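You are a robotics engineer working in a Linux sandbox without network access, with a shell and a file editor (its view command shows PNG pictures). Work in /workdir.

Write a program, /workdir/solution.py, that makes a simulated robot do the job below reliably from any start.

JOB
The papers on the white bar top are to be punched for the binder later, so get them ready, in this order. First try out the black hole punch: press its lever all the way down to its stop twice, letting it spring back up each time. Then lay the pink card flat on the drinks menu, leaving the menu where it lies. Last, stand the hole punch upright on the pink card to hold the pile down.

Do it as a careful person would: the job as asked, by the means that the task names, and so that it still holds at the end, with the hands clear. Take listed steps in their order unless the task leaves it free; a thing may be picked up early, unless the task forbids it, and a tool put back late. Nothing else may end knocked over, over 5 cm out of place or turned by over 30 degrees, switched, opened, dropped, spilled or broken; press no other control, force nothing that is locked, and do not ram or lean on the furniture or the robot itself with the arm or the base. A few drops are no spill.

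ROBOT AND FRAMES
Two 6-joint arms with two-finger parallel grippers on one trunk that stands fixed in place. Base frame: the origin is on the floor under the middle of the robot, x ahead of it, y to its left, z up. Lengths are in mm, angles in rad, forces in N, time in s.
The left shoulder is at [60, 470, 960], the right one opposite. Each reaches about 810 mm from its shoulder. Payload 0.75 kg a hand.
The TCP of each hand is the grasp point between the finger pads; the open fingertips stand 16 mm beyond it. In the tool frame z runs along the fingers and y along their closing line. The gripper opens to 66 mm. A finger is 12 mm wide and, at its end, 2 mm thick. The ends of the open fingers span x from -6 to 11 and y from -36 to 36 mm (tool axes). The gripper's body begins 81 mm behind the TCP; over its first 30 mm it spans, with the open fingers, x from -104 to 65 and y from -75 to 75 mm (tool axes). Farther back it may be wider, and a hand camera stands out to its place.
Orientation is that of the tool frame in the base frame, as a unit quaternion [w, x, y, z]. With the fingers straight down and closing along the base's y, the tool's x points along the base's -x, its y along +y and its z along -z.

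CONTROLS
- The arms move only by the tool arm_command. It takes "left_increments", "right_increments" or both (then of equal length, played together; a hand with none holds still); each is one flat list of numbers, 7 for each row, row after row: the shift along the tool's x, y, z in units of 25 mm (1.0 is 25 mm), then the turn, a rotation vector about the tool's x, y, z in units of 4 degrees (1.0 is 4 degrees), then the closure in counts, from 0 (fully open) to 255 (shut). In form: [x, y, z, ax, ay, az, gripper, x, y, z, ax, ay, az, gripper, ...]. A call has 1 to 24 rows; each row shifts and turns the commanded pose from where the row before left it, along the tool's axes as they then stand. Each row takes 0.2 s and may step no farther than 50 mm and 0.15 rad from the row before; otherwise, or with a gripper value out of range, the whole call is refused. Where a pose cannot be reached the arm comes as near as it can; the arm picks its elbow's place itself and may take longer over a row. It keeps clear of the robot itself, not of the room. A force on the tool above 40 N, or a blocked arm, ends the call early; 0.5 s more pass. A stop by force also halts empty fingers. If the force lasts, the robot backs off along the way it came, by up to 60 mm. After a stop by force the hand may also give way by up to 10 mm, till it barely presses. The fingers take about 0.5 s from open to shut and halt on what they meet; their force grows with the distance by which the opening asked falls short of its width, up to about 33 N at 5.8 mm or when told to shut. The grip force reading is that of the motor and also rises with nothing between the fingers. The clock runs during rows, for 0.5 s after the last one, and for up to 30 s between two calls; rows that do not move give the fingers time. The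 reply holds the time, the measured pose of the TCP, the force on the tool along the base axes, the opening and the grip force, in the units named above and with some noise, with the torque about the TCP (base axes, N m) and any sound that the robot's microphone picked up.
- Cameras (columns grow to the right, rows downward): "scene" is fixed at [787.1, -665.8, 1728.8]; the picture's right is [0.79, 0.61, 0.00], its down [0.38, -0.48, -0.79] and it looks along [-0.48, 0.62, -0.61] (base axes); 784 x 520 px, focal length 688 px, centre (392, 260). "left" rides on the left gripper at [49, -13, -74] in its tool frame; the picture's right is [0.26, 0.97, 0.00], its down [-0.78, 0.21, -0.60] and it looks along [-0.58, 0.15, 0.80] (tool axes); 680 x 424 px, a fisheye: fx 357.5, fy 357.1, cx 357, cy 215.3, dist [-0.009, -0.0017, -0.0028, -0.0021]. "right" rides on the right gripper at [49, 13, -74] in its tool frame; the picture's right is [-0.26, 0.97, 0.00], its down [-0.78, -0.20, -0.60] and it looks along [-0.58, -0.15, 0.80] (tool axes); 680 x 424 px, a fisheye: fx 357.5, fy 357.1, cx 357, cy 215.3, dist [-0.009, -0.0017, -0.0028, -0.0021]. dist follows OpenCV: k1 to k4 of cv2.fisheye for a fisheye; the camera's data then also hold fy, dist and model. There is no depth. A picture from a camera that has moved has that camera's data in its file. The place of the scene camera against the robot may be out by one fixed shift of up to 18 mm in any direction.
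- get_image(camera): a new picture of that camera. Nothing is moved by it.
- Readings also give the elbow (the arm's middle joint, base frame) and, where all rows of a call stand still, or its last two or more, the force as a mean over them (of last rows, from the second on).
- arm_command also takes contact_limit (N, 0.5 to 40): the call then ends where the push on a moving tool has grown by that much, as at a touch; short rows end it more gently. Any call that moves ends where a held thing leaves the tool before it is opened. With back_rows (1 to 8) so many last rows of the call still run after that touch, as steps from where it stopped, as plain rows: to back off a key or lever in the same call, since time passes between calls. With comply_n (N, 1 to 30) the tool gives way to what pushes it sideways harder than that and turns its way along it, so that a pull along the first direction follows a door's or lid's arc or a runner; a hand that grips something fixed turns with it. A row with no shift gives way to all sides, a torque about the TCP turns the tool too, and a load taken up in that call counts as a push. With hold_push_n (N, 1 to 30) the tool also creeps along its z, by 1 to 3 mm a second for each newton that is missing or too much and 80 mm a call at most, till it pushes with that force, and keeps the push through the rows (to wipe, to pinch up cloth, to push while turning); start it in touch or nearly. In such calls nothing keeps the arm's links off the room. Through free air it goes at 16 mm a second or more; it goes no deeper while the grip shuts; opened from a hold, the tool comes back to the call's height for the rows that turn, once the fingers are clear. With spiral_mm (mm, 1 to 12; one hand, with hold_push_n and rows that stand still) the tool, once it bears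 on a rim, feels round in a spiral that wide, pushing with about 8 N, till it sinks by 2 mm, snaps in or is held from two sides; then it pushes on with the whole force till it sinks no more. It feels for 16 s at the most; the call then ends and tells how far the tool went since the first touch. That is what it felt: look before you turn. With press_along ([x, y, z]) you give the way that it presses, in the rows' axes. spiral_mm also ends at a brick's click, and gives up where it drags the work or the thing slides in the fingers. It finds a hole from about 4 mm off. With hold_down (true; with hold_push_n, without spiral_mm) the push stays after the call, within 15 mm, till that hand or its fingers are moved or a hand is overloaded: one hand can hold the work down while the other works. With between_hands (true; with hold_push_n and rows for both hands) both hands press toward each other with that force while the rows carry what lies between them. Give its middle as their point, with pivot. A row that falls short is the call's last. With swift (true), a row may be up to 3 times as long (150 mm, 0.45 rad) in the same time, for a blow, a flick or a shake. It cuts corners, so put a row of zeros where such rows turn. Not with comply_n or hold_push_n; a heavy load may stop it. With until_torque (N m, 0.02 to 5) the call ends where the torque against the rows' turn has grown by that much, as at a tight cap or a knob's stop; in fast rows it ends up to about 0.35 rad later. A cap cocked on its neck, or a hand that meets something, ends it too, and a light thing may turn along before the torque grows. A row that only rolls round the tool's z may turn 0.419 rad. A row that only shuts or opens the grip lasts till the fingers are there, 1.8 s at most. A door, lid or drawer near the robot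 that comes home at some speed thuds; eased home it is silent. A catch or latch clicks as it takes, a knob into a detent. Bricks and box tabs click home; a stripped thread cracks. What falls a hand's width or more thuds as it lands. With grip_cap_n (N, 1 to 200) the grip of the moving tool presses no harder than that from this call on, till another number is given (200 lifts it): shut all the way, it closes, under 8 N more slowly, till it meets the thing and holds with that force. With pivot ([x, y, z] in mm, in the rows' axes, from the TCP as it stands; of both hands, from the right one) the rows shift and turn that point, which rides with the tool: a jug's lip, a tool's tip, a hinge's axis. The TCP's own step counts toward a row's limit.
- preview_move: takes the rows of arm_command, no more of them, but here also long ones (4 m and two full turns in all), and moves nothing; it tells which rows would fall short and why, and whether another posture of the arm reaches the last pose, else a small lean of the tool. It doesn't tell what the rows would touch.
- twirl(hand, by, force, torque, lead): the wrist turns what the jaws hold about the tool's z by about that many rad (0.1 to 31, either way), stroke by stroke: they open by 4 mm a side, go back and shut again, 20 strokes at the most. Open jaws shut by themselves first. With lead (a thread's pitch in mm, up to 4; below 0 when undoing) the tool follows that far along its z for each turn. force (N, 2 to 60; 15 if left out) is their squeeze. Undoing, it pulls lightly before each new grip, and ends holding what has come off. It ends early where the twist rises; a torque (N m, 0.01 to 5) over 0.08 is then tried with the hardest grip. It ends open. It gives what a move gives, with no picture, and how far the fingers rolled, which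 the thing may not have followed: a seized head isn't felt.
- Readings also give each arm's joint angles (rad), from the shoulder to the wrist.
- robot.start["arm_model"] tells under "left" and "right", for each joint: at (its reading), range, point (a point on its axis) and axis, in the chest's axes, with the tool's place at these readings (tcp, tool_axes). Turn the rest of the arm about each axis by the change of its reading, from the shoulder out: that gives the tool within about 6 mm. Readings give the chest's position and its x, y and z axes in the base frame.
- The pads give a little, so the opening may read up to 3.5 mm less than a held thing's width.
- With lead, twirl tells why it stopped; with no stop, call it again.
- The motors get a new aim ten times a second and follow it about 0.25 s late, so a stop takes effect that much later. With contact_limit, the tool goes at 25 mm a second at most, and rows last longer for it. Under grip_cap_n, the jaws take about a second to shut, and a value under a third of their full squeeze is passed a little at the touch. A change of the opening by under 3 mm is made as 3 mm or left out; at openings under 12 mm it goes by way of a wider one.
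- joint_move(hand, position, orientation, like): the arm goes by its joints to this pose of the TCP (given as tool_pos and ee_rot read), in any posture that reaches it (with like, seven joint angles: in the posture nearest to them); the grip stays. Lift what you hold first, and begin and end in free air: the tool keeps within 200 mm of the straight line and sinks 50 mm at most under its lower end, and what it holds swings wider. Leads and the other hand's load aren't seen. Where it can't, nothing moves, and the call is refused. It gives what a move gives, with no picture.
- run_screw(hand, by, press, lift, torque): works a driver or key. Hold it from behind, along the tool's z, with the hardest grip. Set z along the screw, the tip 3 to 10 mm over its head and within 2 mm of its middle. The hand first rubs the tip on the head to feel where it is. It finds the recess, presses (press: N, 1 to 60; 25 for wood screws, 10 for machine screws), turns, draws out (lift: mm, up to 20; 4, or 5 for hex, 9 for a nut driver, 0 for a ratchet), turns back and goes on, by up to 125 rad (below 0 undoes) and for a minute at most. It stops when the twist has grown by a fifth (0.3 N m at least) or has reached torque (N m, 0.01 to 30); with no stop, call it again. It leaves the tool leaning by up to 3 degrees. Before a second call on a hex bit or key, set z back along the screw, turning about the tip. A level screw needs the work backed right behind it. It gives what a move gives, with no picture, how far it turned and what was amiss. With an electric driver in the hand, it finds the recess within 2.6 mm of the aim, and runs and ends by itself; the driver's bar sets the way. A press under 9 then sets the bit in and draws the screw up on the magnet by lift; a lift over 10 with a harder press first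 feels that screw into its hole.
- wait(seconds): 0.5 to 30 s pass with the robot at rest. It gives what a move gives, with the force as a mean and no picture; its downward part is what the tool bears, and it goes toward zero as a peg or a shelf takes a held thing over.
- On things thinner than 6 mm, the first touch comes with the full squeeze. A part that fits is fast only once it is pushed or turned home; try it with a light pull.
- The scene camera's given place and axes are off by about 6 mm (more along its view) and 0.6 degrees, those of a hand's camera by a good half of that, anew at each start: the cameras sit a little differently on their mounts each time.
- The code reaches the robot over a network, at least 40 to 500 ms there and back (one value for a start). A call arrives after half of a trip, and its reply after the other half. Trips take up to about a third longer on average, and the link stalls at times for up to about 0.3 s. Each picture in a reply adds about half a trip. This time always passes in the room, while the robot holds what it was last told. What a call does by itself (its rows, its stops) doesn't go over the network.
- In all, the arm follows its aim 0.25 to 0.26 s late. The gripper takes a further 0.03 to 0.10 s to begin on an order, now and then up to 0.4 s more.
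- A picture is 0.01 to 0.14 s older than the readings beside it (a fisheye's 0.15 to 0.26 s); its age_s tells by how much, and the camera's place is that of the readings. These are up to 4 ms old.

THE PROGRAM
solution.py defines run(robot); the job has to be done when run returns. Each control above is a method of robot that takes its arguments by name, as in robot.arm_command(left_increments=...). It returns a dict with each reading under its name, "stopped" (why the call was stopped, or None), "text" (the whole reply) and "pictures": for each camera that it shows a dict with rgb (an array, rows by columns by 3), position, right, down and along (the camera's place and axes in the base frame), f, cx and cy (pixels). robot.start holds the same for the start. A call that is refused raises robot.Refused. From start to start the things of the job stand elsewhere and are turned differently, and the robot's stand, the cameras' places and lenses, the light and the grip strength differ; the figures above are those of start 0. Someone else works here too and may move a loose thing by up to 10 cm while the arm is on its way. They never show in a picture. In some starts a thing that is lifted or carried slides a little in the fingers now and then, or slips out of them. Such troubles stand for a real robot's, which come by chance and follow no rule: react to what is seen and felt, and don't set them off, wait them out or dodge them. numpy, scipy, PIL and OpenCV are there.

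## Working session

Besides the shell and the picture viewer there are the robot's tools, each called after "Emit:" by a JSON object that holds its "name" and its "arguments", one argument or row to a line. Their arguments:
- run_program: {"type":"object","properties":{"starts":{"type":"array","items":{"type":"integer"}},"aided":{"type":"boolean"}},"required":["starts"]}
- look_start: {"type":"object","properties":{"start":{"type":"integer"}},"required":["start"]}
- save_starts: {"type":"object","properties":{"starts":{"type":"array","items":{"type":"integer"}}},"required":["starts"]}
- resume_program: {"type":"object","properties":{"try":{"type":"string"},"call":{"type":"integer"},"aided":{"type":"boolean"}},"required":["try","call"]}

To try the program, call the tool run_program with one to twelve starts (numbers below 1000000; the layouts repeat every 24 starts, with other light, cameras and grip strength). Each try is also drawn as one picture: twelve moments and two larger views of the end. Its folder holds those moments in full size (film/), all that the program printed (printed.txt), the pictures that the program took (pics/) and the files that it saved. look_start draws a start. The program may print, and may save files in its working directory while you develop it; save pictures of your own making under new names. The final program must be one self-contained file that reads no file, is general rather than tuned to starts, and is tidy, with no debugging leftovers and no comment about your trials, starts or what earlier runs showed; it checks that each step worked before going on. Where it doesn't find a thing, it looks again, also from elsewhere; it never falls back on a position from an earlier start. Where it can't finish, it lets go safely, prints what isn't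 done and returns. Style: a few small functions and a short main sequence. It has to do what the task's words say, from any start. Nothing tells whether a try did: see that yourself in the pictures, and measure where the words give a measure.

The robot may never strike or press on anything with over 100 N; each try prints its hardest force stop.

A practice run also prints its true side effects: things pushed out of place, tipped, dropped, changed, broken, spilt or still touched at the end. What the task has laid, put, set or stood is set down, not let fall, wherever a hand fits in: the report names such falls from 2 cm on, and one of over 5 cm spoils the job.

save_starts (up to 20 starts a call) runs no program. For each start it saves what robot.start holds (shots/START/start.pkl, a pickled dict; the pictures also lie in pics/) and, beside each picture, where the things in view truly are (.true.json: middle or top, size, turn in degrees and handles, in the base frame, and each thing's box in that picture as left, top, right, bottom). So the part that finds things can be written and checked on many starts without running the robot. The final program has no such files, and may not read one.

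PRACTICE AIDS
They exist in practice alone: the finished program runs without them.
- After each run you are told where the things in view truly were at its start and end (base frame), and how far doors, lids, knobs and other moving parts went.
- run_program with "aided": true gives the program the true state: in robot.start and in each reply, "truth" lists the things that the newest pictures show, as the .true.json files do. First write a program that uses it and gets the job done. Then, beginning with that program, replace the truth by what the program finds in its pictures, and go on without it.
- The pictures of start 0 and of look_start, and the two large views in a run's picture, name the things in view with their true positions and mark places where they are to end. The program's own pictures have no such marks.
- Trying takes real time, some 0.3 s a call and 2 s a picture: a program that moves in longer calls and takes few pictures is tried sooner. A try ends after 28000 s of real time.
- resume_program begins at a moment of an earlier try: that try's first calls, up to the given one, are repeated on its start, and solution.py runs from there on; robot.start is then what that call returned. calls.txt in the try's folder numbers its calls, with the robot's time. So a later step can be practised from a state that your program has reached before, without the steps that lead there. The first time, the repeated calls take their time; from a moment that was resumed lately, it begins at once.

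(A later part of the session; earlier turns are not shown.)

```bash
cd /workdir/dev; ls; wc -l src/*; cat build.sh mk.sh
```

```text
an10.py
an11.py
an12.py
an13.py
an14.py
an15.py
an16.py
an17.py
an18.py
an19.py
an2.py
an20.py
an21.py
an22.py
an23.py
an24.py
an25.py
an26.py
an27.py
an28.py
an29.py
an3.py
an30.py
an31.py
an4.py
an5.py
an6.py
an7.py
an8.py
an9.py
build.sh
carve.py
devhooks.py
e1.py
e10.py
e11.py
e12.py
e13.py
e2.py
e3.py
e4.py
e5.py
e6.py
e7.py
e8.py
e9.py
ed.py
evalbar.py
evalfit.py
evalsee.py
evalsum.py
final_v1.py
fitdbg.py
fitfinger.py
fitshape.py
fitshow.py
kin.py
lay.py
lint.py
mk.sh
mont.py
moves.py
offl.py
ovl.py
plot.py
replay.py
resume.py
rp.py
shot.py
sol.py
sol_old.py
src
src_v015
src_v021
summ.py
t_hand.py
t_nudge.py
t_plan.py
t_scene.py
tr.sh
vis0.py
zoom.py
zoom2.py
  125 src/10_geometry.py
   48 src/20_arm_model.py
  131 src/30_vision.py
  288 src/40_world.py
  243 src/50_motion.py
  248 src/60_plans.py
  281 src/70_steps.py
 1364 total
#!/bin/bash
cd /workdir/dev; cat src/*.py > sol.py
#!/bin/bash
cd /workdir/dev; ./build.sh; cat sol.py devhooks.py e6.py $1 > ../solution.py; python3 -c "import ast;ast.parse(open('/workdir/solution.py').read())"; python3 lint.py
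```

```bash
cd /workdir/dev; cat src/10_*.py src/20_*.py
```

```text
"""Try out the hole punch, lay the pink card on the menu, and stand the punch on the card.

Lengths are in mm and angles in rad. Poses are 4 x 4 matrices in the base frame; a thing on the bar
has a place (x, y, yaw). The outlines of the things are fitted in every picture, which locates them
and also calibrates the joints and cameras. All moves are planned on that estimate.
"""
from collections import namedtuple
from functools import partial
from itertools import islice, product

import cv2
import numpy as np
from scipy.ndimage import map_coordinates
from scipy.spatial.transform import Rotation

DEG = np.pi / 180


# ---------------------------------------------------------------------------------------- geometry

def shift(x=0.0, y=0.0, z=0.0):
    return np.array([[1, 0, 0, x], [0, 1, 0, y], [0, 0, 1, z], [0, 0, 0, 1.0]])


def turn(axis, angle):
    i, j = {"x": (1, 2), "y": (2, 0), "z": (0, 1)}[axis]
    pose = np.eye(4)
    pose[i, i] = pose[j, j] = np.cos(angle)
    pose[j, i] = np.sin(angle)
    pose[i, j] = -pose[j, i]
    return pose


def placed(place):
    return shift(place[0], place[1]) @ turn("z", place[2])


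def nudge(six):
    """The pose for a shift and a rotation vector."""
    pose = shift(*six[:3])
    pose[:3, :3] = cv2.Rodrigues(np.array(six[3:], float))[0]
    return pose


def unnudge(pose):
    return np.r_[pose[:3, 3], Rotation.from_matrix(pose[:3, :3]).as_rotvec()]


def inverse(pose):
    return np.linalg.inv(pose)


def apply(pose, points):
    return np.asarray(points, float) @ pose[:3, :3].T + pose[:3, 3]


def wrap(angle, period=2 * np.pi):
    return (angle + period / 2) % period - period / 2


def excess(value, limit, scale):
    return np.maximum(value - limit, 0) / scale


def unit(vectors):
    return vectors / np.maximum(np.linalg.norm(vectors, axis=-1, keepdims=True), 1e-9)


def box(xs, ys, zs):
    return np.array(list(product(xs, ys, zs)), float)


def gap(shape, place, other_shape, other_place):
    """The distance between the footprints of two things, by their separating axes; below 0 where they overlap."""
    a, b = apply(placed(place), shape)[:, :2], apply(placed(other_place), other_shape)[:, :2]
    angles = np.add.outer([place[2], other_place[2]], np.arange(4) * np.pi / 2).ravel()
    axes = np.array([np.cos(angles), np.sin(angles)])
    return ((a @ axes).min(0) - (b @ axes).max(0)).max()


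def outside(shape, place, points):
    """How far points lie beyond the sides of a flat thing; below 0 within them."""
    local = apply(inverse(placed(place)), points)
    return np.maximum(shape.min(0) - local, local - shape.max(0))[..., :2].max(-1)


def rounded_box(half_x, ys, zs, radius):
    arc = np.linspace(0, np.pi / 2, 4)
    return np.array([(sx * (half_x - radius + radius * np.cos(a)), y + sy * radius * (np.sin(a) - 1), z)
                     for sx in (-1, 1) for sy, y in zip((-1, 1), ys) for a in arc for z in zs])


# ------------------------------------------------------------------------------------------ shapes
# Each shape is a list of convex parts. The punch has its hinge at +y and its lever rises towards -y.

CARD = box((-63.5, 63.5), (-38, 38), (1.5,))
MENU = box((-70, 70), (-105, 105), (1,))
MENU_HEAD = box((-70, 70), (55.5, 105), (1,))
MENU_TEXT = box((-55, 52), (-88, 43), (1,))
BAR = box((0, 300), (-700, 700), (0,))
LEVER_RIBS = [np.vstack([box((-51, 51), (y,), (z - 7.5, z)), box((-20, 20), (y,), (z + 2,))])
              for y, z in ((30, 40.5), (10, 54), (-8, 62), (-26, 67), (-44, 70.5))]
PUNCH = [rounded_box(55.5, (-51, 51), (1, 15.5), 6), rounded_box(49.5, (2, 43), (15.5, 36), 3)]
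PUNCH += [np.vstack(ribs) for ribs in zip(LEVER_RIBS, LEVER_RIBS[1:])]
SHAPES = {"punch": PUNCH, "card": [CARD], "menu": [MENU]}


def finger_parts(opening):
    """The two fingers' blades and then their knuckles, in the tool frame."""
    blade, knuckle = [((-1.4, 8.7), 0.5, (15,)), ((-12.6, 21.4), 28, (-48,))], [((-16, 32), 32, (-47, -81))]
    return [np.vstack([box(xs, (side * opening / 2, side * (opening / 2 + thick)), zs) for xs, thick, zs in part])
            for part in (blade, knuckle) for side in (-1, 1)]


HINGE, HANDLE, STROKE = np.array([0, 29, 34.0]), np.array([0, -30, 70.0]), 16 * DEG
LEVER_GRIP, LEVER_SLOPE = (0, -27, 64), 12.5 * DEG
FOOT_RADIUS = 62  # how far from the punch's middle its friction on the bar acts
CARD_THICK, MENU_THICK = 1.5, 1.0
CARD_HOLD, CARD_LIFT, PUNCH_LIFT, LAY_OPENING = 14, 12, 30, 44
PINCHED = {"card": (0.3, 6), "punch": (4, 16)}  # the widths that the shut fingers read on a thing
TIP = np.array([3.6, 0, 15])
FLIP = turn("y", np.pi)
BLADES = [apply(FLIP, blade) for blade in finger_parts(66)[:2]]  # turned so that the hand's camera is above them
HAND_PARTS = [box((-30, 40), (-75, 75), (-111, -81)), box((-104, 65), (-28, 28), (-125, -81)),
              box((-45, 30), (-32, 32), (-200, -125))]  # rail, bracket with camera, wrist


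# -------------------------------------------------------------------------------------- kinematics

class Linkage:
    """One arm's kinematics: waist, shoulder, elbow and a spherical wrist."""

    def __init__(self, start, side):
        model = start["arm_model"][side]
        points = np.array(model["point"])
        upper, fore = points[3] - points[1], points[5] - points[3]
        self.shoulder = points[1] + np.round(start["chest position"])
        self.upper, self.fore = np.linalg.norm(upper), np.linalg.norm(fore)
        self.hand = np.linalg.norm(points[5] - model["tcp"])
        self.crook = np.arctan2(upper[0], upper[2]) - model["at"][1]
        self.sense = model["axis"][0][2]
        self.low, self.high = (np.delete(model["range"], 2, axis=0) + [5 * DEG, -5 * DEG]).T
        self.low[2], self.low[4] = 27 * DEG, 14 * DEG  # never straight at the elbow or the wrist

    def frames(self, q):
        """The frames of the elbow, the wrist and the tool."""
        waist = shift(*self.shoulder) @ turn("z", self.sense * q[0])
        elbow = waist @ turn("y", q[1] + self.crook) @ shift(z=self.upper) @ turn("y", q[2] - self.crook)
        wrist = elbow @ shift(z=self.fore) @ turn("z", self.sense * q[3]) @ turn("y", q[4])
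        return elbow, wrist, wrist @ turn("z", self.sense * q[5]) @ shift(z=self.hand)

    def pose(self, q):
        return self.frames(q)[2]

    def solve(self, pose):
        """The joint angles for a tool pose, or None where it is out of reach."""
        x, y, z = pose[:3, 3] - self.hand * pose[:3, 2] - self.shoulder
        square = x * x + y * y + z * z
        cosine = (square - self.upper ** 2 - self.fore ** 2) / (2 * self.upper * self.fore)
        if abs(cosine) > 1:
            return None
        waist, bend = np.arctan2(y, x), np.arccos(cosine)
        lean = np.arctan2(np.hypot(x, y), z) - np.arctan2(self.fore * np.sin(bend), self.upper + self.fore * cosine)
        rest = (turn("z", waist) @ turn("y", lean + bend)).T @ pose
        q = np.array([self.sense * waist, lean - self.crook, bend + self.crook,
                      self.sense * np.arctan2(rest[1, 2], rest[0, 2]), np.arccos(np.clip(rest[2, 2], -1, 1)),
                      self.sense * np.arctan2(rest[2, 1], -rest[2, 0])])
        return q if np.all((q >= self.low) & (q <= self.high)) else None

    def links(self, q):
        """The middle lines of the upper arm and the forearm, as points."""
        elbow, wrist, _ = self.frames(q)
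        return np.linspace(self.shoulder, elbow[:3, 3], 8), np.linspace(elbow[:3, 3], wrist[:3, 3], 8)
```

```bash
cd /workdir/dev; cat src/30_*.py src/40_*.py
```

```text
# ------------------------------------------------------------------------------------------ vision

class Picture:
    """A picture with its lens and the features that tell the things from the bar."""

    def __init__(self, reply, name):
        self.name, data = name, reply["pictures"][name]
        self.given = shift(*data["position"])
        axes = np.column_stack([data["right"], data["down"], data["along"]])
        self.given[:3, :3] = Rotation.from_matrix(axes).as_matrix()
        self.focal = np.array([data["f"], data.get("fy", data["f"])])
        self.centre = np.array([data["cx"], data["cy"]]) - 0.5
        self.dist = data.get("dist")
        self.rgb = cv2.GaussianBlur(data["rgb"].astype(np.float32), (0, 0), 0.7) + 4
        self.clear = np.ones(self.rgb.shape[:2], np.float32)
        self.features = {}

    def project(self, points):
        """The pixels of points given in the camera's frame."""
        if self.dist is None:
            return points[..., :2] / np.maximum(points[..., 2:], 1.0) * self.focal + self.centre
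        angle = np.minimum(np.arctan2(np.hypot(points[..., 0], points[..., 1]), points[..., 2]), 1.5)
        radius = angle * np.polyval([*self.dist[::-1], 1], angle ** 2)
        return unit(points[..., :2]) * radius[..., None] * self.focal + self.centre

    def hide(self, view, parts, margin):
        """Marks the pixels that convex parts may cover. view takes them into the camera's frame."""
        cover = np.zeros(self.clear.shape, np.uint8)
        for part in parts:
            points = apply(view, np.linspace(part[:, None], part[None], 5).reshape(-1, 3))
            points = points[points[:, 2] > 0.3 * np.linalg.norm(points, axis=1)]
            if len(points) > 2:
                cv2.fillConvexPoly(cover, cv2.convexHull(self.project(points).astype(np.int32)), 1)
        self.clear[cv2.dilate(cover, np.ones((2 * margin + 1,) * 2, np.uint8)) > 0] = 0

    def balance(self, bar_points):
        """Measures colour and brightness against those of the bar top."""
        pixels = self.project(bar_points)
        pixels = pixels[sample(self.clear, pixels) > 0]
        if len(pixels) < 20:
            return False
        colours = np.column_stack([sample(self.rgb[..., i], pixels) for i in range(3)])
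        bright = colours[colours[:, 1] >= np.percentile(colours[:, 1], 30)]
        tint = np.median(bright / bright[:, 1:2], axis=0)
        red, green, blue = np.moveaxis(self.rgb / (tint * np.percentile(bright[:, 1], 30)), 2, 0).astype(np.float32)
        light = np.maximum(red, green)
        pink = np.clip(3 * np.minimum(red - green, 6 * (blue - green) + 0.1) / np.maximum(light, 0.7), 0, 1)
        stroke = cv2.morphologyEx(light, cv2.MORPH_BLACKHAT, np.ones((7, 7), np.uint8)) * (pink < 0.3)
        matt = cv2.morphologyEx(light, cv2.MORPH_OPEN, np.ones((5, 5), np.uint8))  # without thin highlights
        self.features = {"pink": pink, "light": light, "shade": -np.minimum(matt, 1.1),
                         "dark": np.clip(2.5 * (0.85 - light), 0, 1),
                         "ink": np.clip(20 * cv2.blur(stroke, (15, 15)), 0, 1)}
        return True


def sample(image, pixels):
    return map_coordinates(image, [pixels[..., 1], pixels[..., 0]], order=1)


def cast(eye, points, height):
    """Where the rays from the eye through the points meet the level at this height."""
    drop = np.maximum(eye[2] - points[..., 2:], 1.0)
    return eye[:2] + (points[..., :2] - eye[:2]) * (eye[2] - height) / drop


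def outline(parts, eye, spacing):
    """Points on a shape's silhouette as seen from the eye, and their tangents (anticlockwise)."""
    shadows = [cast(eye, part, 0).astype(np.float32) for part in parts]
    hulls = [cv2.convexHull(shadow) for shadow in shadows]
    points, tangents = [], []
    for part, shadow in zip(parts, shadows):
        corners = part[cv2.convexHull(shadow, returnPoints=False)[:, 0]]
        for a, b in zip(corners, np.roll(corners, -1, axis=0)):
            count = round(np.linalg.norm(b - a) / spacing)
            points += [a + (b - a) * (i + 0.5) / count for i in range(count)]
            tangents += [unit(b - a)] * count
    points, tangents = np.array(points), np.array(tangents)
    spots = cast(eye, points, 0)
    beside = spots + 1.5 * unit(cast(eye, points + tangents, 0) - spots) @ [[0, -1], [1, 0]]
    free = [all(cv2.pointPolygonTest(hull, tuple(spot), False) < 0 for hull in hulls) for spot in beside]
    return points[free], tangents[free]


def match(picture, camera, layers, around, reach, yaws, usable, favour=0.0):
    """For each yaw, the best score (1 is a perfect match) and place of a shape within reach of a place.

    The picture is laid out on the bar and compared with the shape's silhouette. The camera's pose is taken
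    from the bar's level, and layers are (feature, parts) pairs. The given place itself gains by favour.
    """
    cell, half = 3.0, 45
    height = max(part[:, 2].max() for part in layers[0][1]) / 2
    steps = [cell * np.arange(-(r // cell + half), r // cell + half + 1) for r in reach]
    grid = np.stack(np.meshgrid(around[0] + steps[0], around[1] + steps[1], [height]), -1)[:, :, 0]
    pixels = picture.project(apply(inverse(camera), grid))
    known = sample(picture.clear, pixels) * usable(grid)
    maps = [((2 * sample(picture.features[name], pixels) - 1) * known).astype(np.float32) for name, _ in layers]
    spots = grid[half:-half, half:-half, :2]
    nearness = favour * np.exp(-0.5 * np.square((spots - around[:2]) / 30).sum(2))
    matches = []
    for yaw in yaws:
        score = nearness * np.exp(-0.5 * (wrap(yaw - around[2]) / (12 * DEG)) ** 2)
        for (name, parts), seen in zip(layers, maps):
            inside = np.zeros((2 * half + 1,) * 2, np.uint8)
            for part in parts:
                corners = cast(camera[:3, 3], apply(placed([*around[:2], yaw]), part), height) - around[:2]
                cv2.fillConvexPoly(inside, cv2.convexHull(((corners / cell + half) * 16).astype(np.int32)), 1, shift=4)
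            rim = cv2.dilate(inside, np.ones((9, 9), np.uint8)) - inside
            template = 0.2 * inside / inside.sum() if name == "ink" else (inside / inside.sum() - rim / rim.sum()) / 2
            score = score + cv2.matchTemplate(seen, template.astype(np.float32), cv2.TM_CCORR)
        _, top, _, (column, row) = cv2.minMaxLoc(score)
        matches.append((top, *spots[row, column], yaw))
    return np.array(sorted(matches, reverse=True))


def find_steps(picture, feature, pixels, normals, span, most):
    """Along each normal: the offset at which the feature falls most, its fall, and whether all was in view.

    Once the feature has fallen by most, further steps do not count.
    """
    offsets = np.arange(-span - 1.5, span + 1.6, 0.5)
    lines = pixels[:, None] + normals[:, None] * offsets[:, None]
    values = sample(picture.features[feature], lines)
    values = np.maximum(values, values[:, :1] - most)
    falls = values[:, :-6] - values[:, 6:]
    favoured = falls * np.exp(-0.5 * (offsets[3:-3] / span) ** 2)
    near = np.abs(np.arange(falls.shape[1]) - favoured.argmax(1)[:, None]) <= 4
    strength = (falls * near).max(1)
    weights = np.maximum(falls - 0.6 * strength[:, None], 1e-9) * near
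    return weights @ offsets[3:-3] / weights.sum(1), strength, sample(picture.clear, lines).min(1) > 0.5


# ---------------------------------------------------------------------------------------- estimate

SIDES = ("left", "right")
BAR_LEVEL = 1035.0
EDGE_GRID = box(range(200, 560, 2), range(-600, 601, 8), (0,)).reshape(180, -1, 3)  # where the bar's edge is sought
LAYERS = {"punch": [("dark", PUNCH)], "card": [("pink", [CARD])], "menu": [("pink", [MENU_HEAD]), ("ink", [MENU_TEXT])]}
EDGES = {"punch": [("shade", PUNCH, 0.15)], "card": [("pink", [CARD], 0.25)],  # feature, parts, least step
         "menu": [("pink", [MENU_HEAD], 0.25), ("light", [MENU], 0.04)],
         "bar": [("light", [BAR], 0.12)], "fingers": [("shade", BLADES, 0.2)]}
SLACK = {"punch": 1.1, "card": 0.3, "menu": 0.3, "bar": 1.0, "fingers": 0.1}  # how far off an outline may be
ANYWHERE = [150, 150, 1]
SPREADS = {"level": [2], "bar": [25, 1e-3, 2 * DEG], "scene camera": [12] * 3 + [0.6 * DEG] * 3,
           "jitter": [1] * 3 + [0.15 * DEG] * 3,
           **{side: np.array([0.8, 0.8, 1, 2, 2, 2]) * DEG for side in SIDES},
           **{side + " camera": [2.5, 2.5, 5] + [0.3 * DEG] * 3 for side in SIDES},
           **{name + suffix: ANYWHERE for name in LAYERS for suffix in ("", " moved")}}
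SLOT = {name: np.arange(end - len(spread), end) for (name, spread), end in
        zip(SPREADS.items(), np.cumsum([len(spread) for spread in SPREADS.values()]))}
PRIOR = np.concatenate(list(SPREADS.values())).astype(float)
Fit = namedtuple("Fit", "share cover mean cov")  # share of the outline in view that fits, share of it in view
SURPRISING = 25


def surprise(name, mean, cov):
    """The square of how far a thing seems to have moved, in standard deviations."""
    slot = SLOT[name + " moved"]
    return mean[slot] @ np.linalg.solve(cov[np.ix_(slot, slot)], mean[slot])


class World:
    """One Gaussian estimate of the joints' offsets, the cameras' errors, the bar and the things on it."""

    def __init__(self, robot):
        self.robot, self.readings = robot, robot.start
        self.linkages = {side: Linkage(robot.start, side) for side in SIDES}
        self.mean, self.cov = np.zeros(len(PRIOR)), np.diag(PRIOR ** 2)
        self.found, self.unsure = set(), set(LAYERS)  # unsure: not seen since it was last touched
        self.held = {}  # name: the side that holds it, and its pose in the tool frame
        self.presses, self.doubts, self.slippery = 0, 0, False

    def __getitem__(self, name):
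        return self.mean[SLOT[name]]

    @property
    def level(self):
        return BAR_LEVEL + self["level"][0]

    @property
    def covered(self):
        """Whether the punch stands on the card or right beside it."""
        return gap(CARD, self["card"], PUNCH[0], self["punch"]) < 25

    def reading(self, side):
        return np.delete(self.readings[side + "_joint angles"], 2)

    def joints(self, side):
        return self.reading(side) + self[side]

    def tool(self, side):
        return self.linkages[side].pose(self.joints(side))

    def frame(self, name):
        return shift(z=self.level) @ placed(self[name])

    def inland(self, points):
        """How far points lie behind the bar's near edge."""
        x, _, yaw = self["bar"]
        return (points[..., 0] - x) * np.cos(yaw) + points[..., 1] * np.sin(yaw)

    def expect(self, name, place, spread=ANYWHERE):
        """Replaces what is known of a thing's place."""
        slot = SLOT[name]
        self.mean[slot] = place
        self.cov[slot] = self.cov[:, slot] = 0
        self.cov[slot, slot] = np.square(spread)

    def touched(self, name, place):
        """Notes that a thing should now lie at about this place."""
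        self.expect(name, place, [20, 20, 20 * DEG])
        self.unsure.add(name)

    def released(self, name):
        side, hold = self.held.pop(name)
        pose = self.tool(side) @ hold
        self.touched(name, [*pose[:2, 3], np.arctan2(pose[1, 0], pose[0, 0])])

    def camera(self, picture, mean):
        """A picture's true camera pose, with the bar's level as height zero."""
        pose, name = picture.given, picture.name
        if name in SIDES:
            linkage, q = self.linkages[name], self.reading(name)
            pose = linkage.pose(q + mean[SLOT[name]]) @ inverse(linkage.pose(q)) @ pose @ nudge(mean[SLOT["jitter"]])
        return shift(z=-BAR_LEVEL - mean[SLOT["level"]][0]) @ pose @ nudge(mean[SLOT[name + " camera"]])

    def view(self, picture, name, mean):
        """The pose of a thing in a picture's camera frame."""
        if name == "fingers":
            as_read = self.linkages[picture.name].pose(self.reading(picture.name))
            return inverse(picture.given @ nudge(mean[SLOT[picture.name + " camera"]])) @ as_read @ FLIP
        place = mean[SLOT[name]] + (mean[SLOT[name + " moved"]] if name in LAYERS else 0)
        return inverse(self.camera(picture, mean)) @ placed(place)

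    def carried(self, picture, name):
        """The pose of a held thing in a picture's camera frame."""
        side, hold = self.held[name]
        return inverse(self.camera(picture, self.mean)) @ raised(self.tool(side) @ hold, -self.level)

    def take(self, camera):
        """A picture with the robot blanked out, or None if it shows too little of the bar."""
        picture = Picture(self.robot.get_image(camera=camera), camera)
        back = inverse(self.camera(picture, self.mean))
        for side in SIDES:
            parts = finger_parts(self.readings[side + "_width"]) + (HAND_PARTS if side != camera else [])
            parts = [apply(self.tool(side), part) for part in parts]
            if side != camera:
                parts += [(link[[0, -1], None] + box(*[(-30, 30)] * 3)).reshape(-1, 3)
                          for link in self.linkages[side].links(self.joints(side))]
            picture.hide(back @ shift(z=-self.level), parts, 14 if side == camera else 6)
        return picture if picture.balance(apply(back, box(range(400, 760, 15), range(-600, 600, 15), (0,)))) else None

    def see(self, camera):
        """Takes a picture into the estimate, and returns the names of the things that it shows well."""
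        picture, seen = self.take(camera), set()
        if picture is None:
            return seen
        if camera == "scene" or "bar" not in self.found:
            self.find_bar(picture)
        if camera in SIDES and camera not in self.found and self.readings[camera + "_width"] > 65:
            seen |= {camera} if self.refine(picture, "fingers", 0.8) else set()
        for name in self.held:
            picture.hide(self.carried(picture, name), SHAPES[name], 10)
        for name in [name for name in LAYERS if name not in self.held]:
            clear = picture.clear.copy()
            if name == "card" and "menu" in self.found:  # the menu's head is pink too
                picture.hide(self.view(picture, "menu", self.mean), [MENU_HEAD], 3)
            seen |= {name} if self.locate(picture, name) else set()
            picture.clear = clear
            if name != "menu" and name in seen | self.found - self.unsure:
                picture.hide(self.view(picture, name, self.mean), SHAPES[name], 3)
        self.keep_unmoved(seen & set(LAYERS))
        if self.inland(self.camera(picture, self.mean)[:3, 3]) > 45:  # from in front, the bar's side passes for its top
            seen |= {"edge"} if self.refine(picture, "bar", 0.7) else set()
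        self.expect("jitter", 0, SPREADS["jitter"])
        self.found |= seen
        self.unsure -= seen
        if not (self.unsure or self.held or "card" in seen) and self.covered and self.doubts < 2:
            if self.stray_pink(picture) > 500:
                self.unsure.add("card")
                self.doubts += 1
        return seen

    def stray_pink(self, picture):
        """The area of pink round the menu that is neither its head nor the card, if that lies where it should."""
        grid = apply(placed(self["menu"]), box(range(-200, 201, 4), range(-220, 221, 4), (0,)))
        away = np.minimum(outside(MENU_HEAD, self["menu"], grid), outside(CARD, self["card"], grid))
        grid = grid[np.minimum(away, self.inland(grid)) > 12]
        pixels = picture.project(apply(inverse(self.camera(picture, self.mean)), grid))
        return 16 * ((sample(picture.features["pink"], pixels) > 0.5) * sample(picture.clear, pixels)).sum()

    def find_bar(self, picture):
        """Finds the bar's near edge as the innermost long step in brightness, and starts afresh if that is news."""
        back, lines = inverse(self.camera(picture, self.mean)), []
        for yaw in np.arange(-3, 3.1, 0.5) * DEG:
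            grid = apply(turn("z", yaw), EDGE_GRID)
            pixels = picture.project(apply(back, grid))
            light, known = sample(picture.features["light"], pixels), sample(picture.clear, pixels) > 0.5
            known = known[4:] & known[:-4]
            steps = known & (light[4:] - light[:-4] > 0.15) & (light[4:] > 0.65)
            lines += [(*grid[row + 2][steps[row]].mean(0)[:2], yaw, steps[row].sum())
                      for row in np.flatnonzero(steps.sum(1) > np.maximum(known.sum(1) / 2, 30))]
        if lines:
            lines = np.array([line for line in lines if line[0] > max(lines)[0] - 10])
            x, y, yaw = np.average(lines[:, :3], axis=0, weights=lines[:, 3] ** 4)
            if abs(self.inland(np.array([x, y]))) > 8:
                self.expect("bar", [x + y * np.tan(yaw), 0, yaw], SPREADS["bar"])
                self.refine(picture, "bar", 0.45)
                self.found = self.found - {"edge"} | {"bar"}

    def over_bar(self, picture, points):
        """Whether the bar top lies behind these points, so that a dark thing there stands out."""
        depth = self.inland(cast(self.camera(picture, self.mean)[:3, 3], points, 0))
        return (depth > 6) & (depth < 640)

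    def refine(self, picture, name, share):
        """Takes in an outline that is about where it is expected, if so much of it fits."""
        spans = (35, 15, 9) if name == "fingers" else (7,) if picture.name == "scene" else (15, 9)
        fit = self.fit(picture, name, self.mean, spans)
        if fit.share > share:
            self.mean, self.cov = fit.mean, fit.cov
        return fit.share > share

    def locate(self, picture, name):
        """Takes in the best fit of a thing. A glimpse may confirm its place; a new place or turn needs more."""
        def turned(fit):
            return int(name in self.found and abs(wrap(fit.mean[SLOT[name + " moved"][2]])) > 45 * DEG)

        def same(fit):
            return name in self.found and not turned(fit) and surprise(name, fit.mean, fit.cov) < SURPRISING

        fits = [self.fit(picture, name, guess, (15, 9)) for guess in self.search(picture, name)]
        best = max(fits, key=lambda fit: fit.share + 0.2 * fit.cover + 0.07 * (same(fit) - turned(fit)), default=None)
        if best is None or best.share < (0.65 if same(best) else 0.85 if turned(best) else 0.7):
            return False
        if best.cover < (0.25 if same(best) and name not in self.unsure else 0.45 if turned(best) else 0.4):
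            return False
        self.mean, self.cov = best.mean, best.cov
        return True

    def search(self, picture, name):
        """Guesses of the estimate with a thing where the picture may show it: near where it was, or else anywhere."""
        def matches(around, reach, yaws, favour=0.0):
            return match(picture, eye, LAYERS[name], np.array(around), reach, around[2] + yaws * DEG,
                         lambda points: self.over_bar(picture, points) if name == "punch" else 1, favour)

        eye, half = self.camera(picture, self.mean), 90 if name == "card" else 180
        if name in self.found:
            if unit(eye[:3, 3] - [*self[name][:2], 0])[2] < 0.35:  # too flat a view
                return []
            rough = matches(self[name], (140, 140), np.arange(-half, half, 6), 0.08)
        else:
            place = matches((self["bar"][0] + 180, 0, 0), (230, 600), np.arange(-half, half, 15))[0, 1:]
            rough = matches(place, (60, 60), np.arange(-half, half, 6))
        rough, guesses = rough[rough[:, 0] > max(0.3, rough[0, 0] - 0.2)], []
        while len(rough) and len(guesses) < (5 if name == "punch" else 1):
            place = matches(rough[0, 1:], (9, 9), np.arange(-6, 7, 2))[0, 1:]
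            rough = rough[np.abs(wrap(rough[:, 3] - place[2])) > 40 * DEG]
            guesses.append(self.mean.copy())
            guesses[-1][SLOT[name + " moved"]] = place - self[name]
        return guesses

    def edges(self, picture, name, mean, span):
        """A thing's outline in the picture: rows of point, pixel and normal; how many could show; of how many."""
        view, rows, total = self.view(picture, name, mean), [], 0
        for feature, parts, least in EDGES[name]:
            points, tangents = outline(parts, inverse(view)[:3, 3], 3 if name == "fingers" else 7)
            pixels = picture.project(apply(view, points))
            normals = unit(picture.project(apply(view, points + tangents)) - pixels) @ [[0, 1], [-1, 0]]
            most = 0.25 if name == "bar" else np.inf  # the floor beyond the bar may end in a stronger step
            offsets, steps, clear = find_steps(picture, feature, pixels, normals, span, most)
            if name == "fingers":
                clear = points[:, 2] < 12
            elif name == "punch":
                clear &= self.over_bar(picture, apply(self.camera(picture, mean) @ view, points))
            elif feature == "light":
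                clear &= points[:, 0] == 0 if name == "bar" else (points[:, 1] < MENU_HEAD[0, 1] - 5) & (steps > least)
            rows.append(np.column_stack([points, pixels + normals * offsets[:, None], normals, steps > least])[clear])
            total += len(points) * (feature != "light")
        rows = np.vstack(rows)
        return rows[rows[:, 7] > 0, :7], len(rows), max(total, 1)

    def fit(self, picture, name, guess, spans):
        """The estimate that fits a thing's outline to the picture, starting from a guess."""
        def misses(state):
            pixels = picture.project(apply(self.view(picture, name, state), rows[:, :3]))
            return ((pixels - rows[:, 3:5]) * rows[:, 5:]).sum(1)

        mean, steps = guess, np.diag(np.minimum(PRIOR, 1) * 1e-4)
        prior = np.linalg.inv(self.cov / np.outer(PRIOR, PRIOR)) / np.outer(PRIOR, PRIOR)
        distance = np.linalg.norm(self.view(picture, name, guess)[:3, 3])
        noise = 1.5 * np.hypot(1, SLACK[name] * picture.focal[0] / distance)
        for span in (*spans, 2.5 * noise, 2 * noise):
            rows, in_view, total = self.edges(picture, name, mean, span)
            miss, start = misses(mean), mean
            slope = np.column_stack([(misses(mean + step) - miss) / step.max() for step in steps])
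            for _ in range(4):
                weight = 1 / (1 + (3 * (miss + slope @ (mean - start)) / span) ** 2) / noise ** 2
                cov = np.linalg.inv(prior + slope.T * weight @ slope)
                mean = start + cov @ (prior @ (guess - start) - slope.T * weight @ miss)
        share = np.exp(-(misses(mean) / noise) ** 4).sum() / max(in_view, 20)
        return Fit(share, in_view / total, mean, (cov + cov.T) / 2)

    def keep_unmoved(self, names):
        """Things that are where they were tighten the calibration; the others get their new places."""
        names = sorted(names)
        while names:
            name = min(names, key=lambda name: surprise(name, self.mean, self.cov))
            slot = SLOT[name + " moved"]
            if name in self.found and surprise(name, self.mean, self.cov) < SURPRISING:
                gain = self.cov[:, slot] @ np.linalg.inv(self.cov[np.ix_(slot, slot)])
                self.mean, self.cov = self.mean - gain @ self.mean[slot], self.cov - gain @ self.cov[slot]
            else:
                merge = np.eye(len(PRIOR))
                merge[SLOT[name], slot] = 1
                self.mean, self.cov = merge @ self.mean, merge @ self.cov @ merge.T
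            self.expect(name + " moved", 0)
            names.remove(name)
```

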